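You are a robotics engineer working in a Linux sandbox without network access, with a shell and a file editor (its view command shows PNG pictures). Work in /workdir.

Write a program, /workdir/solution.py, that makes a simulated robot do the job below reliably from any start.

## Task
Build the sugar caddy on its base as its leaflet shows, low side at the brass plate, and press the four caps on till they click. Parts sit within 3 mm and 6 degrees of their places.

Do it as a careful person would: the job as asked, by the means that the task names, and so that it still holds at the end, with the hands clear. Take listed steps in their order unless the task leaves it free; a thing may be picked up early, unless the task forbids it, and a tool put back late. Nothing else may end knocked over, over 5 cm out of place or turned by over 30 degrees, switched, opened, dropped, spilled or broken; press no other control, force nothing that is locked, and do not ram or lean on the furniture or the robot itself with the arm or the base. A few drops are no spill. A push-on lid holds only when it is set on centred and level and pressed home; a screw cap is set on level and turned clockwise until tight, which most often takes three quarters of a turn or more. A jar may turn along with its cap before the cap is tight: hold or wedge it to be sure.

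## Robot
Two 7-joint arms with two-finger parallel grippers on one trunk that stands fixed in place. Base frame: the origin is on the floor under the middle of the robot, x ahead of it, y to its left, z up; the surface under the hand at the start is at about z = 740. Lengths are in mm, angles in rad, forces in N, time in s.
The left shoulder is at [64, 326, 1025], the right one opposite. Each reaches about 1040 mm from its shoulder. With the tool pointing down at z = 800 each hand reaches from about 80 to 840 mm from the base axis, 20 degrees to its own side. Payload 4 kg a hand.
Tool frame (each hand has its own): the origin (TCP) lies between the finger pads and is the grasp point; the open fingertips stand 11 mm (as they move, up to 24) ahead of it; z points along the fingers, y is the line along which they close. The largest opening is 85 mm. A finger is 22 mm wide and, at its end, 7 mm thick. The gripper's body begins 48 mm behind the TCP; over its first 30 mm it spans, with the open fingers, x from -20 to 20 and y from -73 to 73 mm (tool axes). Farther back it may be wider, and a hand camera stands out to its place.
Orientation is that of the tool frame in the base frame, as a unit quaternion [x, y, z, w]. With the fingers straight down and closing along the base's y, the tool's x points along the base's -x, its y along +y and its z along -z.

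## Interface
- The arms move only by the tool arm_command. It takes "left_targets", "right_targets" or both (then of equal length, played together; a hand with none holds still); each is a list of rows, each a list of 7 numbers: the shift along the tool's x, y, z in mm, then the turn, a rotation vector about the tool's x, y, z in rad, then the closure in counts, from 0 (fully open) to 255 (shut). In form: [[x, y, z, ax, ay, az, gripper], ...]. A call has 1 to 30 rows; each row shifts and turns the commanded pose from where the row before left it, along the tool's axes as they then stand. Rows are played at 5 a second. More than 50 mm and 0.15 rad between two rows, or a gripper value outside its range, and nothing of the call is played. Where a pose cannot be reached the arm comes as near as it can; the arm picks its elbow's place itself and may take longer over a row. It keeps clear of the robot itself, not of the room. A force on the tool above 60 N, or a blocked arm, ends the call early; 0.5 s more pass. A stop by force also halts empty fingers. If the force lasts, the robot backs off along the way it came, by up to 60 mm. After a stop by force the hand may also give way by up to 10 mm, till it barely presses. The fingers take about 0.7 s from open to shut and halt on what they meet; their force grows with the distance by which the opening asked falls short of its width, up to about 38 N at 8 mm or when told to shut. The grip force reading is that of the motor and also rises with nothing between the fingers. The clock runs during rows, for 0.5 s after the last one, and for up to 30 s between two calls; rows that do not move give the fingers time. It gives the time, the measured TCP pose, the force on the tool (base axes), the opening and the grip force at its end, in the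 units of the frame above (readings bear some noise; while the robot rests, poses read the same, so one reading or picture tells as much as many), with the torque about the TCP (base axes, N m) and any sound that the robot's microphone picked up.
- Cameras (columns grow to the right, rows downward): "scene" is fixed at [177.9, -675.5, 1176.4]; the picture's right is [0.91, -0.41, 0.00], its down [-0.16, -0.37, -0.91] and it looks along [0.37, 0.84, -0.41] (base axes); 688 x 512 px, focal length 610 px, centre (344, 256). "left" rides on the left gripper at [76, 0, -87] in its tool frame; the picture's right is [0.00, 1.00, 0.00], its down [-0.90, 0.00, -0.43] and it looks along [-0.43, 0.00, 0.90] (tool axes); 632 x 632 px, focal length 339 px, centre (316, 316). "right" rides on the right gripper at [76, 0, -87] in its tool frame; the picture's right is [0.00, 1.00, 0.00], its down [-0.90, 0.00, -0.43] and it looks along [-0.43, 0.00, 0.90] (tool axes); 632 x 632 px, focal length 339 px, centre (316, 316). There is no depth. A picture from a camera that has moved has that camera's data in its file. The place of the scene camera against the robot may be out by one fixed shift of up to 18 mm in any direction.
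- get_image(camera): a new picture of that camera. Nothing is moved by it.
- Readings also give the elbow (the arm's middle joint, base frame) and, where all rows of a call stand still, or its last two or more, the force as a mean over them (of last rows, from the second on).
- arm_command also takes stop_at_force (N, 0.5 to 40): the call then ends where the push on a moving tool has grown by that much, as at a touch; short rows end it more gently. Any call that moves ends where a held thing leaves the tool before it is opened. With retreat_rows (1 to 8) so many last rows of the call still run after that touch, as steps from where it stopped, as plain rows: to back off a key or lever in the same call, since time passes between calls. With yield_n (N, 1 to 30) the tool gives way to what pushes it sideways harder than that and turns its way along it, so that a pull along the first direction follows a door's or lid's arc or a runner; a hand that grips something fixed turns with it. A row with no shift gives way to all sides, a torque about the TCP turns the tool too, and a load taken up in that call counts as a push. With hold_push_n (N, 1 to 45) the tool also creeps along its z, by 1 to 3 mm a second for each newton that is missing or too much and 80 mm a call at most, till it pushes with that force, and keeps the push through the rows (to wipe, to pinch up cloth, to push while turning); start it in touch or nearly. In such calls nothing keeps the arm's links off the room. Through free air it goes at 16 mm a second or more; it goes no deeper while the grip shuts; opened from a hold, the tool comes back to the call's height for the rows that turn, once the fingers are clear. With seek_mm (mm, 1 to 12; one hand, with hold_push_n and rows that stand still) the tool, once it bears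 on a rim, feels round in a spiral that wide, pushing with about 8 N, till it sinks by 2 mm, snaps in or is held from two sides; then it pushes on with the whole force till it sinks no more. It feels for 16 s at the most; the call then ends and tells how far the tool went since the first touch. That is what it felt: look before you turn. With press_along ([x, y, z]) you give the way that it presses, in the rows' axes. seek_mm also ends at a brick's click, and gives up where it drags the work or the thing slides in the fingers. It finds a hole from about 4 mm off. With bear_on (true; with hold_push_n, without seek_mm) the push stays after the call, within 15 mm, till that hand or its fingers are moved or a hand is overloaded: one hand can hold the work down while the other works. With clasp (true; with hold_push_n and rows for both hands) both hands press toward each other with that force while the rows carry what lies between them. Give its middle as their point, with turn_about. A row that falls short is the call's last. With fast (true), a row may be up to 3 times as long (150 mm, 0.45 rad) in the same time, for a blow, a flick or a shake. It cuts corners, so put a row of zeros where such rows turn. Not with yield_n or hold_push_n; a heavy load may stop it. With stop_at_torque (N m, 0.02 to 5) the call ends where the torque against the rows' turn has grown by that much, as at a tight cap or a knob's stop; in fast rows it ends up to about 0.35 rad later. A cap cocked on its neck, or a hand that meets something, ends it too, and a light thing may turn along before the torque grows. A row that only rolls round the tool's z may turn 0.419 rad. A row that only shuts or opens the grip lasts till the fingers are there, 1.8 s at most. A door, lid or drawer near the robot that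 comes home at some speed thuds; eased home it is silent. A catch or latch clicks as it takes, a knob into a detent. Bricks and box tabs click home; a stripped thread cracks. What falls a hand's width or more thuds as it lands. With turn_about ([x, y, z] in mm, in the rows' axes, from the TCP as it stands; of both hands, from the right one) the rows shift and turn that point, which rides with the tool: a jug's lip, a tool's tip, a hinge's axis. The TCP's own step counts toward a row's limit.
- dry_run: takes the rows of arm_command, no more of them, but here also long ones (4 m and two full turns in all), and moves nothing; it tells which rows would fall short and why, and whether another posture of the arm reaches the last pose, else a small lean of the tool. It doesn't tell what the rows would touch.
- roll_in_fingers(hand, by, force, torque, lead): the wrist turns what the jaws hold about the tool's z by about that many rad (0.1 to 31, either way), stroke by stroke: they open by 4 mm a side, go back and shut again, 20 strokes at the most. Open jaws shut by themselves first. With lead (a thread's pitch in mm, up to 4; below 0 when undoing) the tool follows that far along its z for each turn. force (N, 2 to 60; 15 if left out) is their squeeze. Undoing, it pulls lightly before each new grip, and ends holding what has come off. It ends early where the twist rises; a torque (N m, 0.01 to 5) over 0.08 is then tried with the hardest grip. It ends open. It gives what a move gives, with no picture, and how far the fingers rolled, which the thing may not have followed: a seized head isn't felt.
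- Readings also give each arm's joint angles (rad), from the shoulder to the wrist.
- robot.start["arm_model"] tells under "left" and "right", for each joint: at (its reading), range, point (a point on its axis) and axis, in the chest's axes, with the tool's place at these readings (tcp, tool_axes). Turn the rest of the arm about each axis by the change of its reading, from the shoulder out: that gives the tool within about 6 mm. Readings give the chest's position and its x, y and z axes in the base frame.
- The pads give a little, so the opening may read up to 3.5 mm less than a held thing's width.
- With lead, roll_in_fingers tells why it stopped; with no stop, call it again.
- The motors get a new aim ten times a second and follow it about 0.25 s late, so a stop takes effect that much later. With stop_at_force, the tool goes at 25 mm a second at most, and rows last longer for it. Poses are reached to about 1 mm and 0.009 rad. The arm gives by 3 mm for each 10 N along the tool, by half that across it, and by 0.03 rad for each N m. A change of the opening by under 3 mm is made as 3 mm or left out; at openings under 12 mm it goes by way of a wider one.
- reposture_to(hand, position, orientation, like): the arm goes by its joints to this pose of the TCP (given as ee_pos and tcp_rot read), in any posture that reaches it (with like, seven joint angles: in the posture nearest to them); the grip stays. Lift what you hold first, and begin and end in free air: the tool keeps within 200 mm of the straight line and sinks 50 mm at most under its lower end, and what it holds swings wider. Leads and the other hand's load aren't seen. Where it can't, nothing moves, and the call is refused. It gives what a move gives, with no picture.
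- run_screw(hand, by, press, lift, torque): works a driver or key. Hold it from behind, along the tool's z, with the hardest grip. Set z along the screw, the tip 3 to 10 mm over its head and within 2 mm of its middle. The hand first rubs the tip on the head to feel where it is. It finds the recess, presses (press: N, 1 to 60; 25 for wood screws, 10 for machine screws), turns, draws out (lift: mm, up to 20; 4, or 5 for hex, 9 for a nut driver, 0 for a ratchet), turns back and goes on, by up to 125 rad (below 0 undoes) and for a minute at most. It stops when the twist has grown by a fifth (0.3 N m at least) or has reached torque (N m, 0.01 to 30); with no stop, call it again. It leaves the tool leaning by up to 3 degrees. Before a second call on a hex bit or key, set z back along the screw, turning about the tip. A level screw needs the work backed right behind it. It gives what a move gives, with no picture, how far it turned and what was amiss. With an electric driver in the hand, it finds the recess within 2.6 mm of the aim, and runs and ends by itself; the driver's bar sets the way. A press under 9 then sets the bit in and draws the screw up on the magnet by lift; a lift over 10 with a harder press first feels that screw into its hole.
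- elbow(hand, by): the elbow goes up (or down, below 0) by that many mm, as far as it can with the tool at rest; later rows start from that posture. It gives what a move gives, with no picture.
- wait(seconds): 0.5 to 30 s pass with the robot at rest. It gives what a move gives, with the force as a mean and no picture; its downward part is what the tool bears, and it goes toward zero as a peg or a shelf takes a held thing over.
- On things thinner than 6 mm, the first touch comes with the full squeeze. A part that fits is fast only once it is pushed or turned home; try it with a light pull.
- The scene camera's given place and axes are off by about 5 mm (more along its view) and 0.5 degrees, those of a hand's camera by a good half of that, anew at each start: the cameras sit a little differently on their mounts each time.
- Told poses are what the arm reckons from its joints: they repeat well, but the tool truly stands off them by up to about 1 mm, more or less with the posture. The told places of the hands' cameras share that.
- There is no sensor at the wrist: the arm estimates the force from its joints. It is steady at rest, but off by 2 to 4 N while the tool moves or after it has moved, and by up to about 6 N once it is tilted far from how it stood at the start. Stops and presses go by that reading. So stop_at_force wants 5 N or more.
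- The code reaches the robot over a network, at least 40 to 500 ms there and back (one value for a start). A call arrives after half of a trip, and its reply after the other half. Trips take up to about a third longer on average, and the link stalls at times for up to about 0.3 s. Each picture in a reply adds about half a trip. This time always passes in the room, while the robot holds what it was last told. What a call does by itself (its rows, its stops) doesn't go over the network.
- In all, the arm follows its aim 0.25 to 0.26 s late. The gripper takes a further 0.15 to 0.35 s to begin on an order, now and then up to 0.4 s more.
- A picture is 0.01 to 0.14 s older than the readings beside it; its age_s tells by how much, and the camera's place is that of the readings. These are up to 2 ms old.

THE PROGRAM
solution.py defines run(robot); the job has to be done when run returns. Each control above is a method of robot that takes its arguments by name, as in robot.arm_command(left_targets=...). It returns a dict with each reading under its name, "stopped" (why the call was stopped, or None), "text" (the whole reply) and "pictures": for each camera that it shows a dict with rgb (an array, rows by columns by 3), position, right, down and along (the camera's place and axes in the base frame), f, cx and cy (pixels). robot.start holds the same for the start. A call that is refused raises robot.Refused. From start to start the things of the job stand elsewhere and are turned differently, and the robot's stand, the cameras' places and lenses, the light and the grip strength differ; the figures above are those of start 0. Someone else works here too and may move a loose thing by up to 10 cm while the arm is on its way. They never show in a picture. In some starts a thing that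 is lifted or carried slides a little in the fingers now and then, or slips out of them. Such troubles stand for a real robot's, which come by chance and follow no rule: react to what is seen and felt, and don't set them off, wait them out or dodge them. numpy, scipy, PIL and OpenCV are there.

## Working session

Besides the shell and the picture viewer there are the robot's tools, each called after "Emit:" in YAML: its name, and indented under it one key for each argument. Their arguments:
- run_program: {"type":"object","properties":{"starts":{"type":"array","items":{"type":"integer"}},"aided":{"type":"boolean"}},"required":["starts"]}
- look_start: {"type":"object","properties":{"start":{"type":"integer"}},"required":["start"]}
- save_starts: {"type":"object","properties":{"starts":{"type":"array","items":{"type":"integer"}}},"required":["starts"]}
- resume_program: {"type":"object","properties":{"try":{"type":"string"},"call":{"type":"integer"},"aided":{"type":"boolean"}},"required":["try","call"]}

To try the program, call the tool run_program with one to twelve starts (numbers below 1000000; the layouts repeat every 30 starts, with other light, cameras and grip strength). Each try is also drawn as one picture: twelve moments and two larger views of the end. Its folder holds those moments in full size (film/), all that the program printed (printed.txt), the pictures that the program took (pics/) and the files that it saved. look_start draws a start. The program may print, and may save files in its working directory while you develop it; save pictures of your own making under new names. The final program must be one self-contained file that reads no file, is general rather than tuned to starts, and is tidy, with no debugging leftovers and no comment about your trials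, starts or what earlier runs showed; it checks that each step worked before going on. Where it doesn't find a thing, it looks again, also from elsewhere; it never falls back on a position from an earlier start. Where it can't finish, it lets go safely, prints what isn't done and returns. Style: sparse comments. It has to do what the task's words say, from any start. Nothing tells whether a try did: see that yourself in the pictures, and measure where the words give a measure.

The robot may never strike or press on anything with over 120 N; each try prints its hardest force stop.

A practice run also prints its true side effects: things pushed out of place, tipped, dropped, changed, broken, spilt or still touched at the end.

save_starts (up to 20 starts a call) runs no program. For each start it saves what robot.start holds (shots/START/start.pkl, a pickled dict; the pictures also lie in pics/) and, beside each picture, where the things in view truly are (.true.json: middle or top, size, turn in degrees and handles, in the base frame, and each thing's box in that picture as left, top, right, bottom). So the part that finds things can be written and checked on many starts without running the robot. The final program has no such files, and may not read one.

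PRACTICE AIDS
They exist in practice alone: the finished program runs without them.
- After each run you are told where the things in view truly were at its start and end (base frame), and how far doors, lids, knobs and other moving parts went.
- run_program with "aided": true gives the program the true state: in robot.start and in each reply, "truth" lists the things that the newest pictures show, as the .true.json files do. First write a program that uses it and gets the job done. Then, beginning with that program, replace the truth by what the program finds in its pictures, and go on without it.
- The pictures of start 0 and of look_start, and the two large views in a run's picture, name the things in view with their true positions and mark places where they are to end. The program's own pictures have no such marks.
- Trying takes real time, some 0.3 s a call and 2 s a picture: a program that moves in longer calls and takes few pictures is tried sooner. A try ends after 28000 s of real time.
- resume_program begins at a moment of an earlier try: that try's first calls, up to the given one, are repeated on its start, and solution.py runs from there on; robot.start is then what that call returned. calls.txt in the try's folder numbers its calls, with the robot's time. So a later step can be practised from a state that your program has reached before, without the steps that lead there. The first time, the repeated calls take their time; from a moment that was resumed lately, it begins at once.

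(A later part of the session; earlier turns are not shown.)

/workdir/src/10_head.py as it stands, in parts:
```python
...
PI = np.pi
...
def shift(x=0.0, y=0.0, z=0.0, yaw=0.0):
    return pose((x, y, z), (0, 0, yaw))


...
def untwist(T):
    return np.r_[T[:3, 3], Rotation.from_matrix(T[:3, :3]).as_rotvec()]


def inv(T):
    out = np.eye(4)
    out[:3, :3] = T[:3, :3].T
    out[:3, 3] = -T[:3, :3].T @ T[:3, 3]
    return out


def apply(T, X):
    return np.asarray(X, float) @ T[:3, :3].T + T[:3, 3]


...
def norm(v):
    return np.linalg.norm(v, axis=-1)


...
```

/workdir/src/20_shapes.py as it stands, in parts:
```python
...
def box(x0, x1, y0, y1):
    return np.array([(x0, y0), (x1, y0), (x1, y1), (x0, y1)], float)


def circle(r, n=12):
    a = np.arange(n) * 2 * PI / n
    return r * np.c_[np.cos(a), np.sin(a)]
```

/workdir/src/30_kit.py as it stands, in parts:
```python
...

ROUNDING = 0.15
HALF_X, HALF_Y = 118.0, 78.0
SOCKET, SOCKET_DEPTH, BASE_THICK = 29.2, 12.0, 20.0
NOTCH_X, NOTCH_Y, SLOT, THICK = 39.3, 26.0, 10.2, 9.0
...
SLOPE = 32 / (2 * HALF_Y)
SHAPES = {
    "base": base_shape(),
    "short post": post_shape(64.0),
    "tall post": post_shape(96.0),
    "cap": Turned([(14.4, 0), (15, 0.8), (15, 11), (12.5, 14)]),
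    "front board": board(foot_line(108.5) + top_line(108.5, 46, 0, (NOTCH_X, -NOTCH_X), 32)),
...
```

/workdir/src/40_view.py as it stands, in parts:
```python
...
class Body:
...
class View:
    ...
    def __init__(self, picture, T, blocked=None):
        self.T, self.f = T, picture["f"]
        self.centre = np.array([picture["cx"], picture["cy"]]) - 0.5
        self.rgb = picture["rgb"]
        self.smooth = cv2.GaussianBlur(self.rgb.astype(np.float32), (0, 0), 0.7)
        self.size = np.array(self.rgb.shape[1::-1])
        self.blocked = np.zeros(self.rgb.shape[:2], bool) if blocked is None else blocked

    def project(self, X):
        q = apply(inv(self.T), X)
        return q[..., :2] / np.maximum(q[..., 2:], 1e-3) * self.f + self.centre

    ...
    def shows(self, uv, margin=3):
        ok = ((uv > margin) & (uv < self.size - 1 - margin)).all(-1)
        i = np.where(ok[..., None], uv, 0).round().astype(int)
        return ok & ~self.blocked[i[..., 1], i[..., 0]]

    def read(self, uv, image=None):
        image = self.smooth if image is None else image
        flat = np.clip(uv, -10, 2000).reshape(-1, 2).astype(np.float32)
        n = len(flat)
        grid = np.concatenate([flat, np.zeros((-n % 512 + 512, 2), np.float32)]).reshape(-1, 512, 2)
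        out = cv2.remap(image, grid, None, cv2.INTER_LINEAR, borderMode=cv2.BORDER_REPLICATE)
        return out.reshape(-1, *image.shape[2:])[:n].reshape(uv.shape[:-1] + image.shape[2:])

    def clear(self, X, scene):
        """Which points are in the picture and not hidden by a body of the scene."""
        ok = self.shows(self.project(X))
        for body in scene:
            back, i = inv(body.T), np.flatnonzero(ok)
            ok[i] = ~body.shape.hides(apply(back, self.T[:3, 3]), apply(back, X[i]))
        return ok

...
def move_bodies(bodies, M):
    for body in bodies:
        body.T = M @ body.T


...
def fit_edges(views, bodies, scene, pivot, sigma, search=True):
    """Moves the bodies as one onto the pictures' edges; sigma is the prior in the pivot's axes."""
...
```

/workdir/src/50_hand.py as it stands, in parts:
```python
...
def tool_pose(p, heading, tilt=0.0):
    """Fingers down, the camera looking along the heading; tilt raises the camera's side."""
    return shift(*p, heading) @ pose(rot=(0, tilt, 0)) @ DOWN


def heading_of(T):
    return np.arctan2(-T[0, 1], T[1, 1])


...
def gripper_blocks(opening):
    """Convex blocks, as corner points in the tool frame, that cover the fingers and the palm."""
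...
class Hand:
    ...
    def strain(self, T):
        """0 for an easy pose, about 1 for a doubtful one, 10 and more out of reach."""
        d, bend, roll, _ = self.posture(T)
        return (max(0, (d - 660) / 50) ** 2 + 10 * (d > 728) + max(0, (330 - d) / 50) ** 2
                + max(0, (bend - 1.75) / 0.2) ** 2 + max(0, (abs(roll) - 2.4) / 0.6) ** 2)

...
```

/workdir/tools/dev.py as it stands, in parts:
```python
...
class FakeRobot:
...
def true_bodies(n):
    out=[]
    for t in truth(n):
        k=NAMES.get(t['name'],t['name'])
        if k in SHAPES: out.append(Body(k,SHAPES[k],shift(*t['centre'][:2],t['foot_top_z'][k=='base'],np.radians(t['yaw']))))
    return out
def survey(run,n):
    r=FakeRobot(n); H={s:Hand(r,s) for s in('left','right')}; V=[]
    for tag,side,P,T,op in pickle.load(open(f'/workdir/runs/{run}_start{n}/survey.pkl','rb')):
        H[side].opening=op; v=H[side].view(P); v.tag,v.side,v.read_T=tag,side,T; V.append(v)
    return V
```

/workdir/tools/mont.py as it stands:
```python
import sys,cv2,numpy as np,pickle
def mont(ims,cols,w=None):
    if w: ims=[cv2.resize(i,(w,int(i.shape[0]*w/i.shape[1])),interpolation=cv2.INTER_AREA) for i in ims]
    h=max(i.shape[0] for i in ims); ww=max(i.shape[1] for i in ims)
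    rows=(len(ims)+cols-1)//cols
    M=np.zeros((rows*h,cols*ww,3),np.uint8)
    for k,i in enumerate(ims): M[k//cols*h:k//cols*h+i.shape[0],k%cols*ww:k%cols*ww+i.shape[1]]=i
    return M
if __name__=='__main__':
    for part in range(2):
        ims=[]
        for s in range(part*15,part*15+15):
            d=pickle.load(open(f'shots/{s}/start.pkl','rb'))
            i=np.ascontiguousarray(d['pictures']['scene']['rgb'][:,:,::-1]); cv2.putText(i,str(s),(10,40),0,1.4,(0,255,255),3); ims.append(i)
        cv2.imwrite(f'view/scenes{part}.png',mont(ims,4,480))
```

View /workdir/view/a.png

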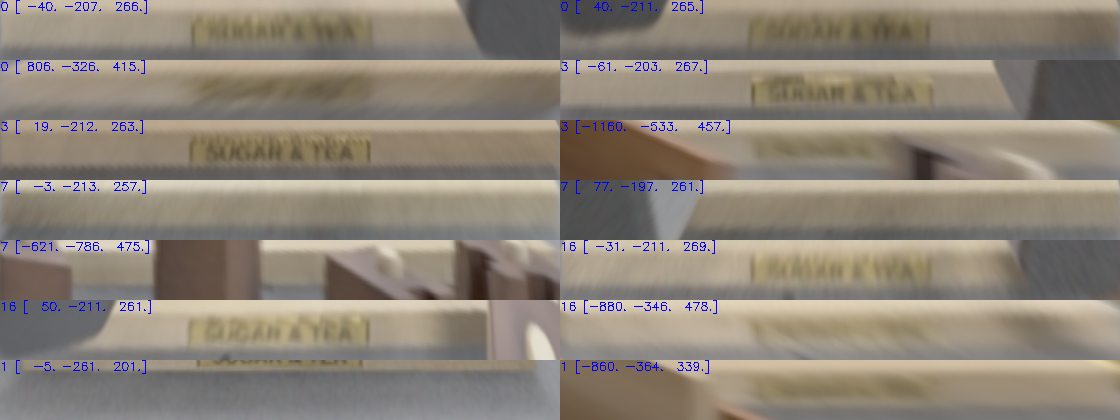

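```bash
cd /workdir && cat > src/60_find.py <<'E'

# ---------------------------------------------------------------- finding things

CELL = 3.0
GRID = np.stack(np.meshgrid(np.arange(140, 820, CELL), np.arange(-780, 720, CELL), indexing="ij"), -1)


def hues(rgb):
    """Yellowness and redness."""
    r, g, b = np.moveaxis(np.log(rgb + 8), -1, 0)
    return g - b, r - g


def colours(view):
    """Masks of the kit's materials, told apart by their hue against the table's grey."""
    if view.masks is None:
        yellow, red = hues(cv2.GaussianBlur(view.smooth, (0, 0), 0.7))
        uv = view.project(np.c_[GRID[45:165:3, ::3].reshape(-1, 2), np.full(40 * 167, TABLE)])
        y, r = (view.read(uv[view.shows(uv)], image) for image in (yellow, red))
        if len(y) > 50:
            grey = y + r < np.percentile(y + r, 20) + 0.06
            yellow, red = yellow - np.median(y[grey]), red - np.median(r[grey])
        brass = (yellow > 0.22) & (red < 0.37 * yellow)
        reddish = (red > 0.07) & (red > 0.8 * yellow)
        pale = (yellow > 0.14) & ~brass & ~reddish
        masks = {"brass": brass, "pale": pale, "red": reddish, "wood": pale | reddish,
                 "dark": reddish & (red > 0.95 * yellow)}
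        view.masks = {name: mask.astype(np.float32) for name, mask in masks.items()}
    return view.masks


def uncovered(view, bodies):
    """The pixels that neither the gripper nor one of the bodies covers."""
    mask = view.blocked.astype(np.uint8)
    for body in bodies:
        X = apply(body.T, body.shape.corners)
        if apply(inv(view.T), X)[:, 2].min() > 10:
            cv2.fillConvexPoly(mask, cv2.convexHull(view.project(X).round().astype(np.int32)), 1)
    mask[[0, -1]] = mask[:, [0, -1]] = 1
    return 1 - cv2.dilate(mask, np.ones((3, 3), np.uint8)).astype(np.float32)


def evidence(views, colour, heights, known=()):
    """For each cell of the table, from -1 to 1: do the views show this colour at these heights over it?"""
    votes, count = np.zeros(GRID.shape[:2], np.float32), 0.3 * len(heights)
    for view in views:
        free = uncovered(view, known)
        both = np.dstack([(2 * colours(view)[colour] - 1) * free, free])
        for z in heights:
            seen = view.read(view.project(np.dstack([GRID, np.full(GRID.shape[:2], z)])), both)
            votes, count = votes + seen[..., 0], count + seen[..., 1]
    return (votes / count).astype(np.float32)


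def peaks(score, number, apart):
    """The best cells that lie some way apart."""
    score, found = score.copy(), []
    for _ in range(number):
        i = np.unravel_index(score.argmax(), score.shape)
        found.append((i, float(score[i])))
        score[norm(GRID - GRID[i]) < apart] = -9
    return found


def match(layers, yaws, z, number=3):
    """The best poses of a pattern; each layer is a map with the probe points and their weights."""
    best, best_yaw = np.full(GRID.shape[:2], -9.0), np.zeros(GRID.shape[:2])
    for yaw in yaws:
        score = 0
        for image, points, weights in layers:
            cells = (points @ shift(yaw=yaw)[:2, :2].T / CELL).round().astype(int)
            r = abs(cells).max()
            kernel = np.zeros((2 * r + 1, 2 * r + 1), np.float32)
            np.add.at(kernel, tuple((cells + r).T), weights)
            score = score + cv2.filter2D(image, -1, kernel, borderType=cv2.BORDER_CONSTANT)
        best_yaw[score > best] = yaw
        best = np.maximum(best, score)
    return [shift(*GRID[i], z, best_yaw[i]) for i, _ in peaks(best, number, 10)]


def rim_points(x, y):
    corners = box(-x, x, -y, y)
    return np.vstack([np.linspace(p, q, 40) for p, q in zip(corners, np.roll(corners, -1, axis=0))])


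def best_fit(views, bodies, scene, poses, sigma):
    """Tries the bodies, led by the first, at each pose and leaves them where the edges fit best."""
    tried = []
    for T in poses:
        move_bodies(bodies, T @ inv(bodies[0].T))
        fit = fit_edges(views, bodies, scene, T, sigma)
        tried.append((fit.support * (fit.count > 30), bodies[0].T))
    support, T = max(tried, key=lambda t: t[0])
    move_bodies(bodies, T @ inv(bodies[0].T))
    return support


def nearest(views, p, number=3):
    """The views that show a point from closest by."""
    views = [view for view in views if view.shows(view.project(p), 15)]
    return sorted(views, key=lambda view: norm(view.T[:3, 3] - p))[:number]


def find_base(views, bodies, scene, yaws):
    """Locates the base, which leads the bodies, with all that stands on it."""
    image = evidence(views, "wood", [TABLE + BASE_THICK], scene)
    points = np.vstack([rim_points(135, 95), rim_points(100, 60), rim_points(147, 107)])
    poses = match([(image, points, np.repeat((1, 0.3, -1), 160))], yaws, TABLE + BASE_THICK)
    return best_fit(nearest(views, poses[0][:3, 3]), bodies, scene, poses, (4, 4, 1.5, 0.002, 0.002, 0.025))


def find_rack(views, names, scene):
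    """The boards of one rack, in the order of their slots, and how well they fit."""
    boards = [Body(name, SHAPES[name], shift(y=RACK_PITCH * k)) for k, name in enumerate(names)]
    layers = []
    for body in boards:
        half, y = body.shape.high[0], body.T[1, 3]
        for share in (-0.8, 0, 0.8):
            x = share * half + np.linspace(-12, 12, 7)
            x = np.r_[x, np.sign(share) * (half + np.array([7, 12]))] if share else x
            image = evidence(views, "red" if "divider" in body.name else "pale",
                             [RACK_FLOOR + top_of(body.name, share * half) - 2], scene)
            layers.append((image, np.c_[x, np.full(len(x), y)], np.where(abs(x) < half, 1, -1)))
    poses = match(layers, np.radians(np.arange(-180, 180, 3)), RACK_FLOOR)
    views = nearest(views, apply(poses[0], (0, 1.5 * RACK_PITCH, 40)))
    return boards, best_fit(views, boards, scene, poses, (4, 4, 1.5, 0.002, 0.002, 0.025))


def fit_post(views, p, scene, names=("short post", "tall post")):
    """The post that stands near p: its kind, and which way its grooves face."""
    tried = []
    for name in names:
        post = Body(name, SHAPES[name], np.eye(4))
        best_fit(views, [post], scene, [shift(*p, TABLE, yaw) for yaw in np.arange(4) * 5 * PI / 8],
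                 (2.5, 2.5, 0.8, 0.002, 0.002, 0.12))
        turned = [post.T @ shift(yaw=k * PI / 2) for k in range(4)]
        tried.append((best_fit(views, [post], scene, turned, (0.8, 0.8, 0.8, 0.002, 0.002, 0.03)), post))
    return max(tried, key=lambda t: t[0])


def find_posts(views, scene, wanted):
    """Standing posts that are not in the scene yet, the surest first."""
    image = cv2.blur(evidence(views, "dark", TABLE + np.array([12, 30, 48]), scene), (9, 9))
    spots = [GRID[i] for i, score in peaks(image, wanted + 2, 32) if score > 0.1]
    stand_ins = [Body("short post", SHAPES["short post"], shift(*p, TABLE)) for p in spots[:wanted]]
    found = []
    for k, p in enumerate(spots):
        near = nearest(views, np.r_[p, TABLE + 64])
        if near:
            found.append(fit_post(near, p, scene + stand_ins[:k] + stand_ins[k + 1:]))
    return sorted(found, key=lambda t: -t[0])


def find_caps(views, scene, wanted):
    image = cv2.blur(evidence(views, "brass", [TABLE + 8], scene), (9, 9))
    found = []
    for i, score in peaks(image, wanted + 2, 28):
        cap, near = Body("cap", SHAPES["cap"], np.eye(4)), nearest(views, np.r_[GRID[i], TABLE + 8])
        if score > 0.2 and near:
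            found.append((best_fit(near, [cap], scene, [shift(*GRID[i], TABLE)], (2.5, 2.5, 0.8) + (1e-3,) * 3), cap))
    return sorted(found, key=lambda t: -t[0])


def plate_contrast(view, T, scene):
    """How much yellower the middle of the base's face at -y is than its flanks; None if it is hidden."""
    X = np.array([(x, -101, z) for x in np.arange(-110, 111, 2.0) for z in (-6, -9, -12)])
    x = abs(X[:, 0])
    X = apply(T, X)
    yellow, red = hues(view.read(view.project(X)))
    ok = view.clear(X, scene)
    middle, flanks = ((yellow - 1.5 * red)[ok & where] for where in (x < 42, x > 52))
    return np.median(middle) - np.median(flanks) if min(len(middle), len(flanks)) > 40 else None
E
python3 - <<'E'
s=open('/workdir/src/30_kit.py').read()
s=s.replace("ROUNDING = 0.15\n","TABLE, ROUNDING = 740.0, 0.15\n")
s+='''RACK_FLOOR, RACK_PITCH = TABLE + 12, 48.0
RACKS = (("long divider", "back board", "long divider", "front board"),
         ("sloped divider", "end board", "sloped divider", "end board"))


def top_of(name, x=0.0):
    """The height of a part's top, dowel aside, at x along it."""
    if name in ("end board", "sloped divider"):
        return 62 + SLOPE * x
    return {"short post": 64.0, "tall post": 96.0}.get(name, SHAPES[name].high[2])
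'''
open('/workdir/src/30_kit.py','w').write(s)
s=open('/workdir/src/40_view.py').read()
s=s.replace("if blocked is None else blocked\n","if blocked is None else blocked\n        self.masks = None\n")
open('/workdir/src/40_view.py','w').write(s)
E
cat > /tmp/t10.py <<'E'
exec(open('tools/dev.py').read())
def cmp(b,n):
    c=[t for t in true_bodies(n) if t.name==b.name]
    t=min(c,key=lambda t:norm(t.T[:3,3]-b.T[:3,3])); e=untwist(inv(t.T)@b.T)
    return '%s %s %.1f'%(b.name,e[:3].round(1),np.degrees(e[5]))
for n in (0,3,7,16):
    A=survey('008',n); V=[v for v in A if v.tag=='s']; t0=time.time()
    base=Body('base',SHAPES['base'],np.eye(4))
    s=find_base(V,[base],[],np.radians(np.arange(-180,0,3))); print(n,'%.2f'%s,cmp(base,n),'t %.1f'%(time.time()-t0))
    scene=[base]
    for names in RACKS:
        B,s=find_rack(V,names,scene); scene+=B; print('   %.2f'%s,cmp(B[0],n),cmp(B[3],n),'t %.1f'%(time.time()-t0))
    P=find_posts(V,scene,4)
    for s,b in P: print('   %.2f'%s,cmp(b,n))
    scene+=[b for s,b in P[:4]]
    for s,b in find_caps(V,scene,4): print('   %.2f'%s,cmp(b,n),end=';')
    print('t %.1f'%(time.time()-t0))
    for v in A:
        if v.tag=='plate':
            f=fit_edges([v],[base],scene,base.T,[3,3,2,.005,.005,.01]); print('   plate',plate_contrast(v,base.T,scene))
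E
python3 /tmp/t10.py
```

```text
0 0.69 base [ 0.4 -2.6 -2.5] 0.0 t 0.6
   0.81 long divider [-0.9  0.  -2.4] -0.1 front board [-0.7  0.  -2.3] -0.1 t 7.2
   0.82 sloped divider [-2.3  2.  -2.5] -0.0 end board [-2.3  2.  -2.1] -0.0 t 13.9
   0.85 tall post [-2.3  0.6 -1.5] -1.3
   0.84 short post [ 2.2 -0.8 -0.6] -0.9
   0.75 short post [2.3 0.9 1.1] 4.7
   0.75 tall post [-0.6 -1.3  1.8] 0.6
   0.45 short post [ 41.3 -70.9  -0.6] 147.7
   0.66 cap [-0.3 -1.8 -0.2] 174.0;   0.61 cap [-82.1  -5.2  -0.1] 174.0;   0.59 cap [-2.4 -1.8 -0.2] 102.0;   0.52 cap [-0.7  2.  -0.1] 23.0;t 20.4
   plate 0.15870178
   plate 0.15443707
3 0.87 base [ 1.3 -0.4 -1.3] 0.4 t 0.6
   0.78 long divider [-0.7 -1.5 -2.1] -0.1 front board [-0.4 -1.5 -2.1] -0.1 t 7.6
   0.90 sloped divider [ 0.2 -1.7 -2.5] 0.1 end board [-0.  -1.7 -2.8] 0.1 t 14.5
   0.95 short post [-0.9 -1.1 -1.6] 0.9
   0.95 short post [ 0.8 -1.3 -1.6] 0.9
   0.89 tall post [-0.6  0.2 -1.8] 0.2
   0.85 tall post [-2.6 -2.2 -0.4] -1.3
   0.49 short post [452.8 149.7  -0.5] -34.4
   0.95 cap [-1.7  0.  -0.3] -92.0;   0.89 cap [-0.7  1.6 -0.2] -172.0;   0.79 cap [-102.3  -61.3   -0.1] -92.0;   0.70 cap [-1.  -1.8 -0.1] 40.0;t 21.0
   plate 0.16476381
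   plate 0.17781067
7 0.76 base [-2.1 -0.3  5.4] -179.5 t 0.6
   0.85 long divider [-0.4 -2.2  4.9] 0.0 front board [-0.5 -2.2  4.7] 0.0 t 7.4
   0.83 sloped divider [-1.  -1.1  6.2] 0.1 end board [-1.3 -1.1  6.5] 0.1 t 14.6
   0.87 short post [-1.5 -1.3  3.5] 1.2
   0.85 tall post [ 2.1 -1.2  3.4] -2.7
   0.84 short post [ 0.9 -2.3  3.7] -0.1
   0.64 tall post [ 4.2 -0.8 -0.7] 15.4
   0.47 tall post [-76.9  51.4  -0.2] 85.9
   0.84 cap [-1.  -0.4  0.1] -38.0;   0.79 cap [33.2 49.1  0.1] 166.0;   0.75 cap [1.1 0.5 0.1] -155.0;   0.71 cap [0.4 0.4 0.2] 166.0;t 21.0
   plate 0.0011765957
   plate -0.00015044212
16 0.53 base [-2.2  2.   0.7] -1.0 t 0.6
   0.58 long divider [ 3.2  3.2 -2.4] -0.7 front board [ 4.9  3.1 -1.4] -0.7 t 7.7
   0.57 sloped divider [ 4.   0.9 -0. ] -0.7 end board [ 5.8  0.9 -0.1] -0.7 t 14.9
   0.64 tall post [-0.9 -7.5 -0.9] -106.8
   0.64 tall post [-3.2 -3.7  1.2] 2.7
   0.63 short post [-5.2 -3.8  0.8] 7.1
   0.62 short post [  9.9 100.1  -0.2] -29.4
   0.62 short post [ 3.6  2.5 -1.3] -1.7
   0.75 cap [75.4 -4.9 -0. ] 82.0;   0.66 cap [-3.1  1.9 -0. ] 93.0;   0.63 cap [ 4.4 -2.3 -0.1] -72.0;   0.60 cap [-2.8  6.5 -0.1] 82.0;t 21.1
   plate 0.17553401
   plate 0.18148506
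```

```bash
cd /workdir && python3 - <<'E'
s=open('/workdir/src/60_find.py').read()
a=s.index("    for yaw in yaws:\n        score = 0"); b=s.index("        best_yaw[score > best]")
s=s[:a]+'''    n, m = best.shape
    layers = [(np.pad(image, 80), points, weights) for image, points, weights in layers]
    for yaw in yaws:
        score = np.zeros((n, m), np.float32)
        for image, points, weights in layers:
            cells = (points @ shift(yaw=yaw)[:2, :2].T / CELL).round().astype(int) + 80
            for (i, j), weight in zip(cells, weights):
                score += float(weight) * image[i:i + n, j:j + m]
'''+s[b:]
s=s.replace("np.linspace(p, q, 40)","np.linspace(p, q, 15)").replace("(1, 0.3, -1), 160)","(1, 0.3, -1), 60)")
open('/workdir/src/60_find.py','w').write(s)
s=open('/workdir/src/30_kit.py').read()
s+='''

def corners(z_front, z_back, sides):
    """Poses at the base's corners, turned so that a post's grooves face its neighbours."""
    yaws = {(-1, -1): 0, (1, -1): PI / 2, (1, 1): PI, (-1, 1): -PI / 2}
    return [shift(x * HALF_X, y * HALF_Y, z_back if y > 0 else z_front, yaw)
            for (x, y), yaw in yaws.items() if y in sides]


# The leaflet's steps: a part, its places on the base (the plate is at -y), and the height at which it enters.
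STEPS = (
    ("short post", corners(-SOCKET_DEPTH, -SOCKET_DEPTH, [-1]), SOCKET_DEPTH),
    ("tall post", corners(-SOCKET_DEPTH, -SOCKET_DEPTH, [1]), SOCKET_DEPTH),
    ("front board", [shift(y=-HALF_Y)], 52),
    ("back board", [shift(y=HALF_Y)], 84),
    ("end board", [shift(x=x, yaw=PI / 2) for x in (-HALF_X, HALF_X)], 84),
    ("long divider", [shift(y=y) for y in (-NOTCH_Y, NOTCH_Y)], 70),
    ("sloped divider", [shift(x=x, yaw=PI / 2) for x in (-NOTCH_X, NOTCH_X)], 78),
    ("cap", corners(52, 84, [-1, 1]), 8),
)
'''
open('/workdir/src/30_kit.py','w').write(s)
E
cat > src/70_plan.py <<'E'

# ---------------------------------------------------------------- choosing a hand and a grasp

CLEAR_Z = TABLE + 145


def width_of(name):
    return 30.0 if name == "cap" else 28.0 if "post" in name else THICK


def open_width(name):
    return width_of(name) + (9 if width_of(name) == THICK else 12)


def hand_points(opening):
    """Points all over the gripper, its camera and the wrist, in the tool frame."""
    blocks = gripper_blocks(opening) + [np.array(list(itertools.product(*sides)), float) for sides in (
        ((20, 110), (-35, 35), (-78, -130)), ((-60, 0), (-30, 30), (-85, -130)))]
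    lines = [np.linspace(p, q, 2 + int(norm(q - p) / 9)) for block in blocks
             for p, q in itertools.combinations(block, 2)]
    rings = [np.c_[circle(48), np.full(12, z)] for z in range(-90, -340, -30)]
    return np.unique(np.vstack(lines + rings).round(), axis=0)


def clearance(X, bodies):
    """The least distance from the points to the bodies, taken as boxes that stand on the table."""
    least = 99.0
    for body in bodies:
        q = apply(inv(body.T), X)
        out = np.c_[np.maximum(body.shape.low - q, q - body.shape.high)[:, :2], q[:, 2] - body.shape.high[2]]
        if body.name == "cap":
            out[:, 0], out[:, 1] = norm(q[:, :2]) - body.shape.high[0], -99
        least = min(least, (norm(np.maximum(out, 0)) + np.minimum(out.max(1), 0)).min())
    return least


def room_behind(X, rack_x):
    """How far the points stay in front of the leaflet and its stand, which lean away behind the racks."""
    h = X[:, 2] - TABLE
    return (rack_x + np.minimum(115 + 0.55 * h, 195) + 5 * np.maximum(h - 280, 0) - X[:, 0]).min()


def grasps(name):
    """Tool poses in a part's frame, each with a cost."""
    if name == "cap":
        options = [(h, tilt, 25.0 + 11 * abs(tilt), 10 * abs(tilt)) for h in range(0, 360, 30)
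                   for tilt in (0, 0.12, -0.12)]
    elif "post" in name:
        options = [(h, tilt, top_of(name) - 2, 3 * abs(tilt) + 2 * (tilt < 0)) for h in range(0, 360, 90)
                   for tilt in (0, 0.22, 0.44, -0.22, -0.44)]
    else:
        options = [(h, tilt, top_of(name) + (7 if name == "long divider" else 3), cost) for h in (0, 180)
                   for tilt, cost in ((0.4, 0), (0.22, 0.7), (0, 2), (-0.22, 4), (-0.4, 5))]
    return [(tool_pose((0, 0, z), np.radians(h), tilt), cost) for h, tilt, z, cost in options]


def twins(name):
    """The turns about the vertical that leave a part as it is."""
    if name == "cap":
        return [shift(yaw=k * PI / 6) for k in range(12)]
    return [shift(yaw=a) for a in (0, PI)[:2 if name in ("front board", "back board", "long divider") else 1]]


class Plan:
    def __init__(self, cost, hand, part, grasp, place):
        self.cost, self.hand, self.part, self.grasp, self.place = cost, hand, part, grasp, place


def plans(hands, parts, places, base, scene, rack_x):
    """All ways to bring one of the parts to one of the places on the base, the easiest first."""
    name = parts[0].name
    points, known = hand_points(open_width(name)), {}

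    def cost_at(T, part):
        key = (id(part), T.round(2).tobytes())
        if key not in known:
            X = apply(T, points)
            near = [b for b in scene if b is not part and norm(b.T[:2, 3] - T[:2, 3]) < 300]
            gap = min(clearance(X, near), room_behind(X, rack_x) + 20)
            crowding = max(0, (7 - gap) / 4) ** 2 + 20 * (gap < 0.5)
            known[key] = [crowding + max(hand.strain(shift(z=z) @ T) for z in (0, 70, 140)) for hand in hands]
        return known[key]

    found = []
    for part, (grasp, cost) in itertools.product(parts, grasps(name)):
        take = cost_at(part.T @ grasp, part)
        for place in (p @ twin for p in places for twin in twins(name)):
            put = cost_at(base @ place @ grasp, None)
            found += [Plan(cost + a + b, hand, part, grasp, place) for hand, a, b in zip(hands, take, put)]
    return sorted(found, key=lambda plan: plan.cost)
E
cat > /tmp/t11.py <<'E'
exec(open('tools/dev.py').read())
for n in range(30):
    r=FakeRobot(n); H=[Hand(r,s) for s in('left','right')]; B=true_bodies(n); base=[b for b in B if b.name=='base'][0]
    rx=max(b.T[0,3] for b in B if 'board' in b.name); out=[]; t0=time.time()
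    for name,places,_ in STEPS:
        places=list(places); parts=[b for b in B if b.name==name]
        while parts and places:
            P=plans(H,parts,places,base.T,B,rx)
            hard=max(places,key=lambda q:min(p.cost for p in P if norm(p.place[:3,3]-q[:3,3])<1))
            p=[p for p in P if norm(p.place[:3,3]-hard[:3,3])<1][0]
            parts.remove(p.part); places=[q for q in places if q is not hard]; p.part.T=base.T@p.place
            tilt=np.arcsin((inv(shift(yaw=heading_of(p.grasp)))@p.grasp)[0,2])
            out.append('%s%s%+.0f:%.0f'%(name[0].upper()+name.split()[-1][0],p.hand.side[0],-tilt*10,p.cost) if p.cost>1.5 else p.hand.side[0])
    print(n,base.T[:2,3],rx,' '.join(out),'%.0fs'%(time.time()-t0))
E
python3 /tmp/t11.py
```

```text
0 [500. 128.] 560.0 l l l l l l l r l l l r l l l 3s
1 [454. 172.] 460.0 l r l r l l l l Ldl+2:2 l l r l l l 3s
2 [430. 100.] 460.0 l l r l l l l r Ldl+2:2 l l r l r l 3s
3 [604.  86.] 610.0 l r r l l l Ebl+4:2 r l l r r Ccr+1:13 l Ccl+1:2 3s
4 [487.  98.] 510.0 l r r l l l l r l l r r r l l 3s
5 [453.  27.] 460.0 r Spr-0:2 l l l l Ebr+2:2 r Ldl+2:2 l r r r l l 3s
6 [505. -12.] 510.0 r r r l l r r r l r r r r l l 3s
7 [573.  77.] 610.0 l r l l l l Ebl+2:3 r l l Sdr+2:2 Sdr+2:2 l r l 3s
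8 [493.  74.] 510.0 l r r Tpl+2:2 l l l r l l r r r l Ccl+1:2 3s
9 [484.  98.] 510.0 l r r l l l l r l l r r r r l 3s
10 [620.  21.] 610.0 l r Tpr+4:2 Tpr+4:13 l l Ebr+4:2 r Ldl+2:2 l r r Ccr+1:3 Ccl+1:2 r 3s
11 [429. 118.] 460.0 l l l r l l Ebl+2:2 r Ldl+2:2 l r r l l l 2s
12 [532. 129.] 560.0 l r l l l l l r l l r r l r l 3s
13 [445.  31.] 460.0 r r l l l r r r r l r r l r l 3s
14 [469.  -5.] 510.0 l r r l l r r r l l r r l l Ccr-1:2 2s
15 [440.   6.] 460.0 r l r l l r r r r l r r l l l 3s
16 [431. -80.] 460.0 r l r l r r r r l r r r r l Ccr-1:3 3s
17 [480.   0.] 510.0 l r r l l l r r l r r r l r r 3s
18 [471. -36.] 510.0 r r r l l r r r l r r r r l r 3s
19 [501. -17.] 510.0 r l r l l l r r l r r r r l Ccl+1:2 2s
20 [425. -19.] 460.0 l r r r l r r r r l r r l l l 3s
21 [509.  86.] 510.0 l l r l l l l r l l r r r r l 3s
22 [445.   6.] 460.0 r l r l l r r r r r r r l r l 3s
23 [587.  88.] 610.0 l l l l l l Ebl+4:2 r l l r r Ccr+1:2 Ccl+1:2 Ccl+1:2 3s
24 [452. 131.] 460.0 l r l r l l l r Ldl+2:2 l l r l l l 2s
25 [475.  91.] 460.0 r l r l l l l r Ldl+2:2 l l r r l l 3s
26 [459. -13.] 510.0 r l r l l r r r l r r r r l Ccl+1:3 3s
27 [436. 129.] 460.0 r l Tpr+4:2 r l l l r Ldl+2:2 l l r l l l 3s
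28 [572.   7.] 610.0 l r r Tpr+4:2 l l Ebr+2:2 r l l r r Ccl+1:2 r r 3s
29 [421.  34.] 460.0 l l r l r r r r l r r l l r Ccr-1:2 3s
```

```bash
cd /workdir && python3 - <<'E'
exec(open('tools/dev.py').read())
r=FakeRobot(1)
for s in('left','right'):
    m=r.start['arm_model'][s]; print(s,m['range'],m['at'])
print(r.start.keys())
for n in range(30):
    r=FakeRobot(n); print(n,np.round(r.start['left_joint angles'],1),np.round(r.start['right_joint angles'],1),np.round(r.start['left_ee_pos']),np.round(r.start['right_ee_pos'])) if n<8 else None
E
tail -5 runs/008_start3/calls.txt | cut -c1-300
```

```text
left [[-3.05433, 3.05433], [-2.19911, 2.19911], [-3.05433, 3.05433], [0.03491, 2.53073], [-3.05433, 3.05433], [-2.04204, 2.04204], [-3.05433, 3.05433]] [0.6552, 0.25936, 1.14005, 1.61373, -0.23771, 1.42035, -2.63475]
right [[-3.05433, 3.05433], [-2.19911, 2.19911], [-3.05433, 3.05433], [0.03491, 2.53073], [-3.05433, 3.05433], [-2.04204, 2.04204], [-3.05433, 3.05433]] [0.3639, 0.37228, -0.28484, 1.30463, 0.10245, 1.47707, 2.50333]
dict_keys(['stopped', 'text', 't', 'left_ee_pos', 'left_tcp_rot', 'left_force', 'left_wrist_torque', 'left_opening', 'left_finger_force', 'left_joint angles', 'left_elbow', 'right_ee_pos', 'right_tcp_rot', 'right_force', 'right_wrist_torque', 'right_opening', 'right_finger_force', 'right_joint angles', 'right_elbow', 'chest position', 'chest axes', 'pictures', 'arm_model'])
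0 [ 2.4 -0.8  1.4  1.6  0.8  1.7  2.2] [ 0.1  0.6 -0.5  1.3  0.3  1.3  2.5] [ 464.  284. 1067.] [ 532. -107.  982.]
1 [ 0.7  0.3  1.1  1.6 -0.2  1.4 -2.6] [ 0.4  0.4 -0.3  1.3  0.1  1.5  2.5] [ 430.  414. 1072.] [ 451.  -89. 1080.]
2 [-0.4  0.5 -0.9  1.6  0.4  1.3  2.6] [ 0.1  0.3 -0.6  1.4  0.2  1.5  2.5] [ 485.  244. 1006.] [ 439. -137. 1089.]
3 [-0.1  0.3 -0.7  1.5  0.2  1.4  2.6] [-0.1  0.5 -0.7  1.3  0.3  1.4  2.5] [ 424.  177. 1082.] [ 516. -169. 1028.]
4 [ 0.   0.5 -0.6  1.3  0.3  1.4  2.5] [-0.2  0.5 -0.9  1.4  0.4  1.4  2.5] [ 522.  150. 1012.] [ 509. -190. 1035.]
5 [-0.1  0.2 -0.6  1.6  0.1  1.4  2.7] [-0.3  0.6 -1.   1.5  0.5  1.4  2.5] [ 415.  199. 1080.] [ 500. -213. 1011.]
6 [ 0.2  0.4 -0.5  1.4  0.2  1.4  2.4] [-0.8  0.6 -1.5  1.5  0.6  1.6  2.5] [ 449.  101. 1037.] [ 447. -309. 1076.]
7 [-0.6  0.5 -1.1  1.4  0.4  1.5  2.6] [-0.1  0.3 -0.8  1.5  0.2  1.4  2.5] [ 471.  271. 1074.] [ 434. -153. 1057.]
43 67.9 s dry_run
44 71.7 s arm_command
45 72.1 s get_image
46 72.9 s dry_run
47 78.8 s arm_command
```

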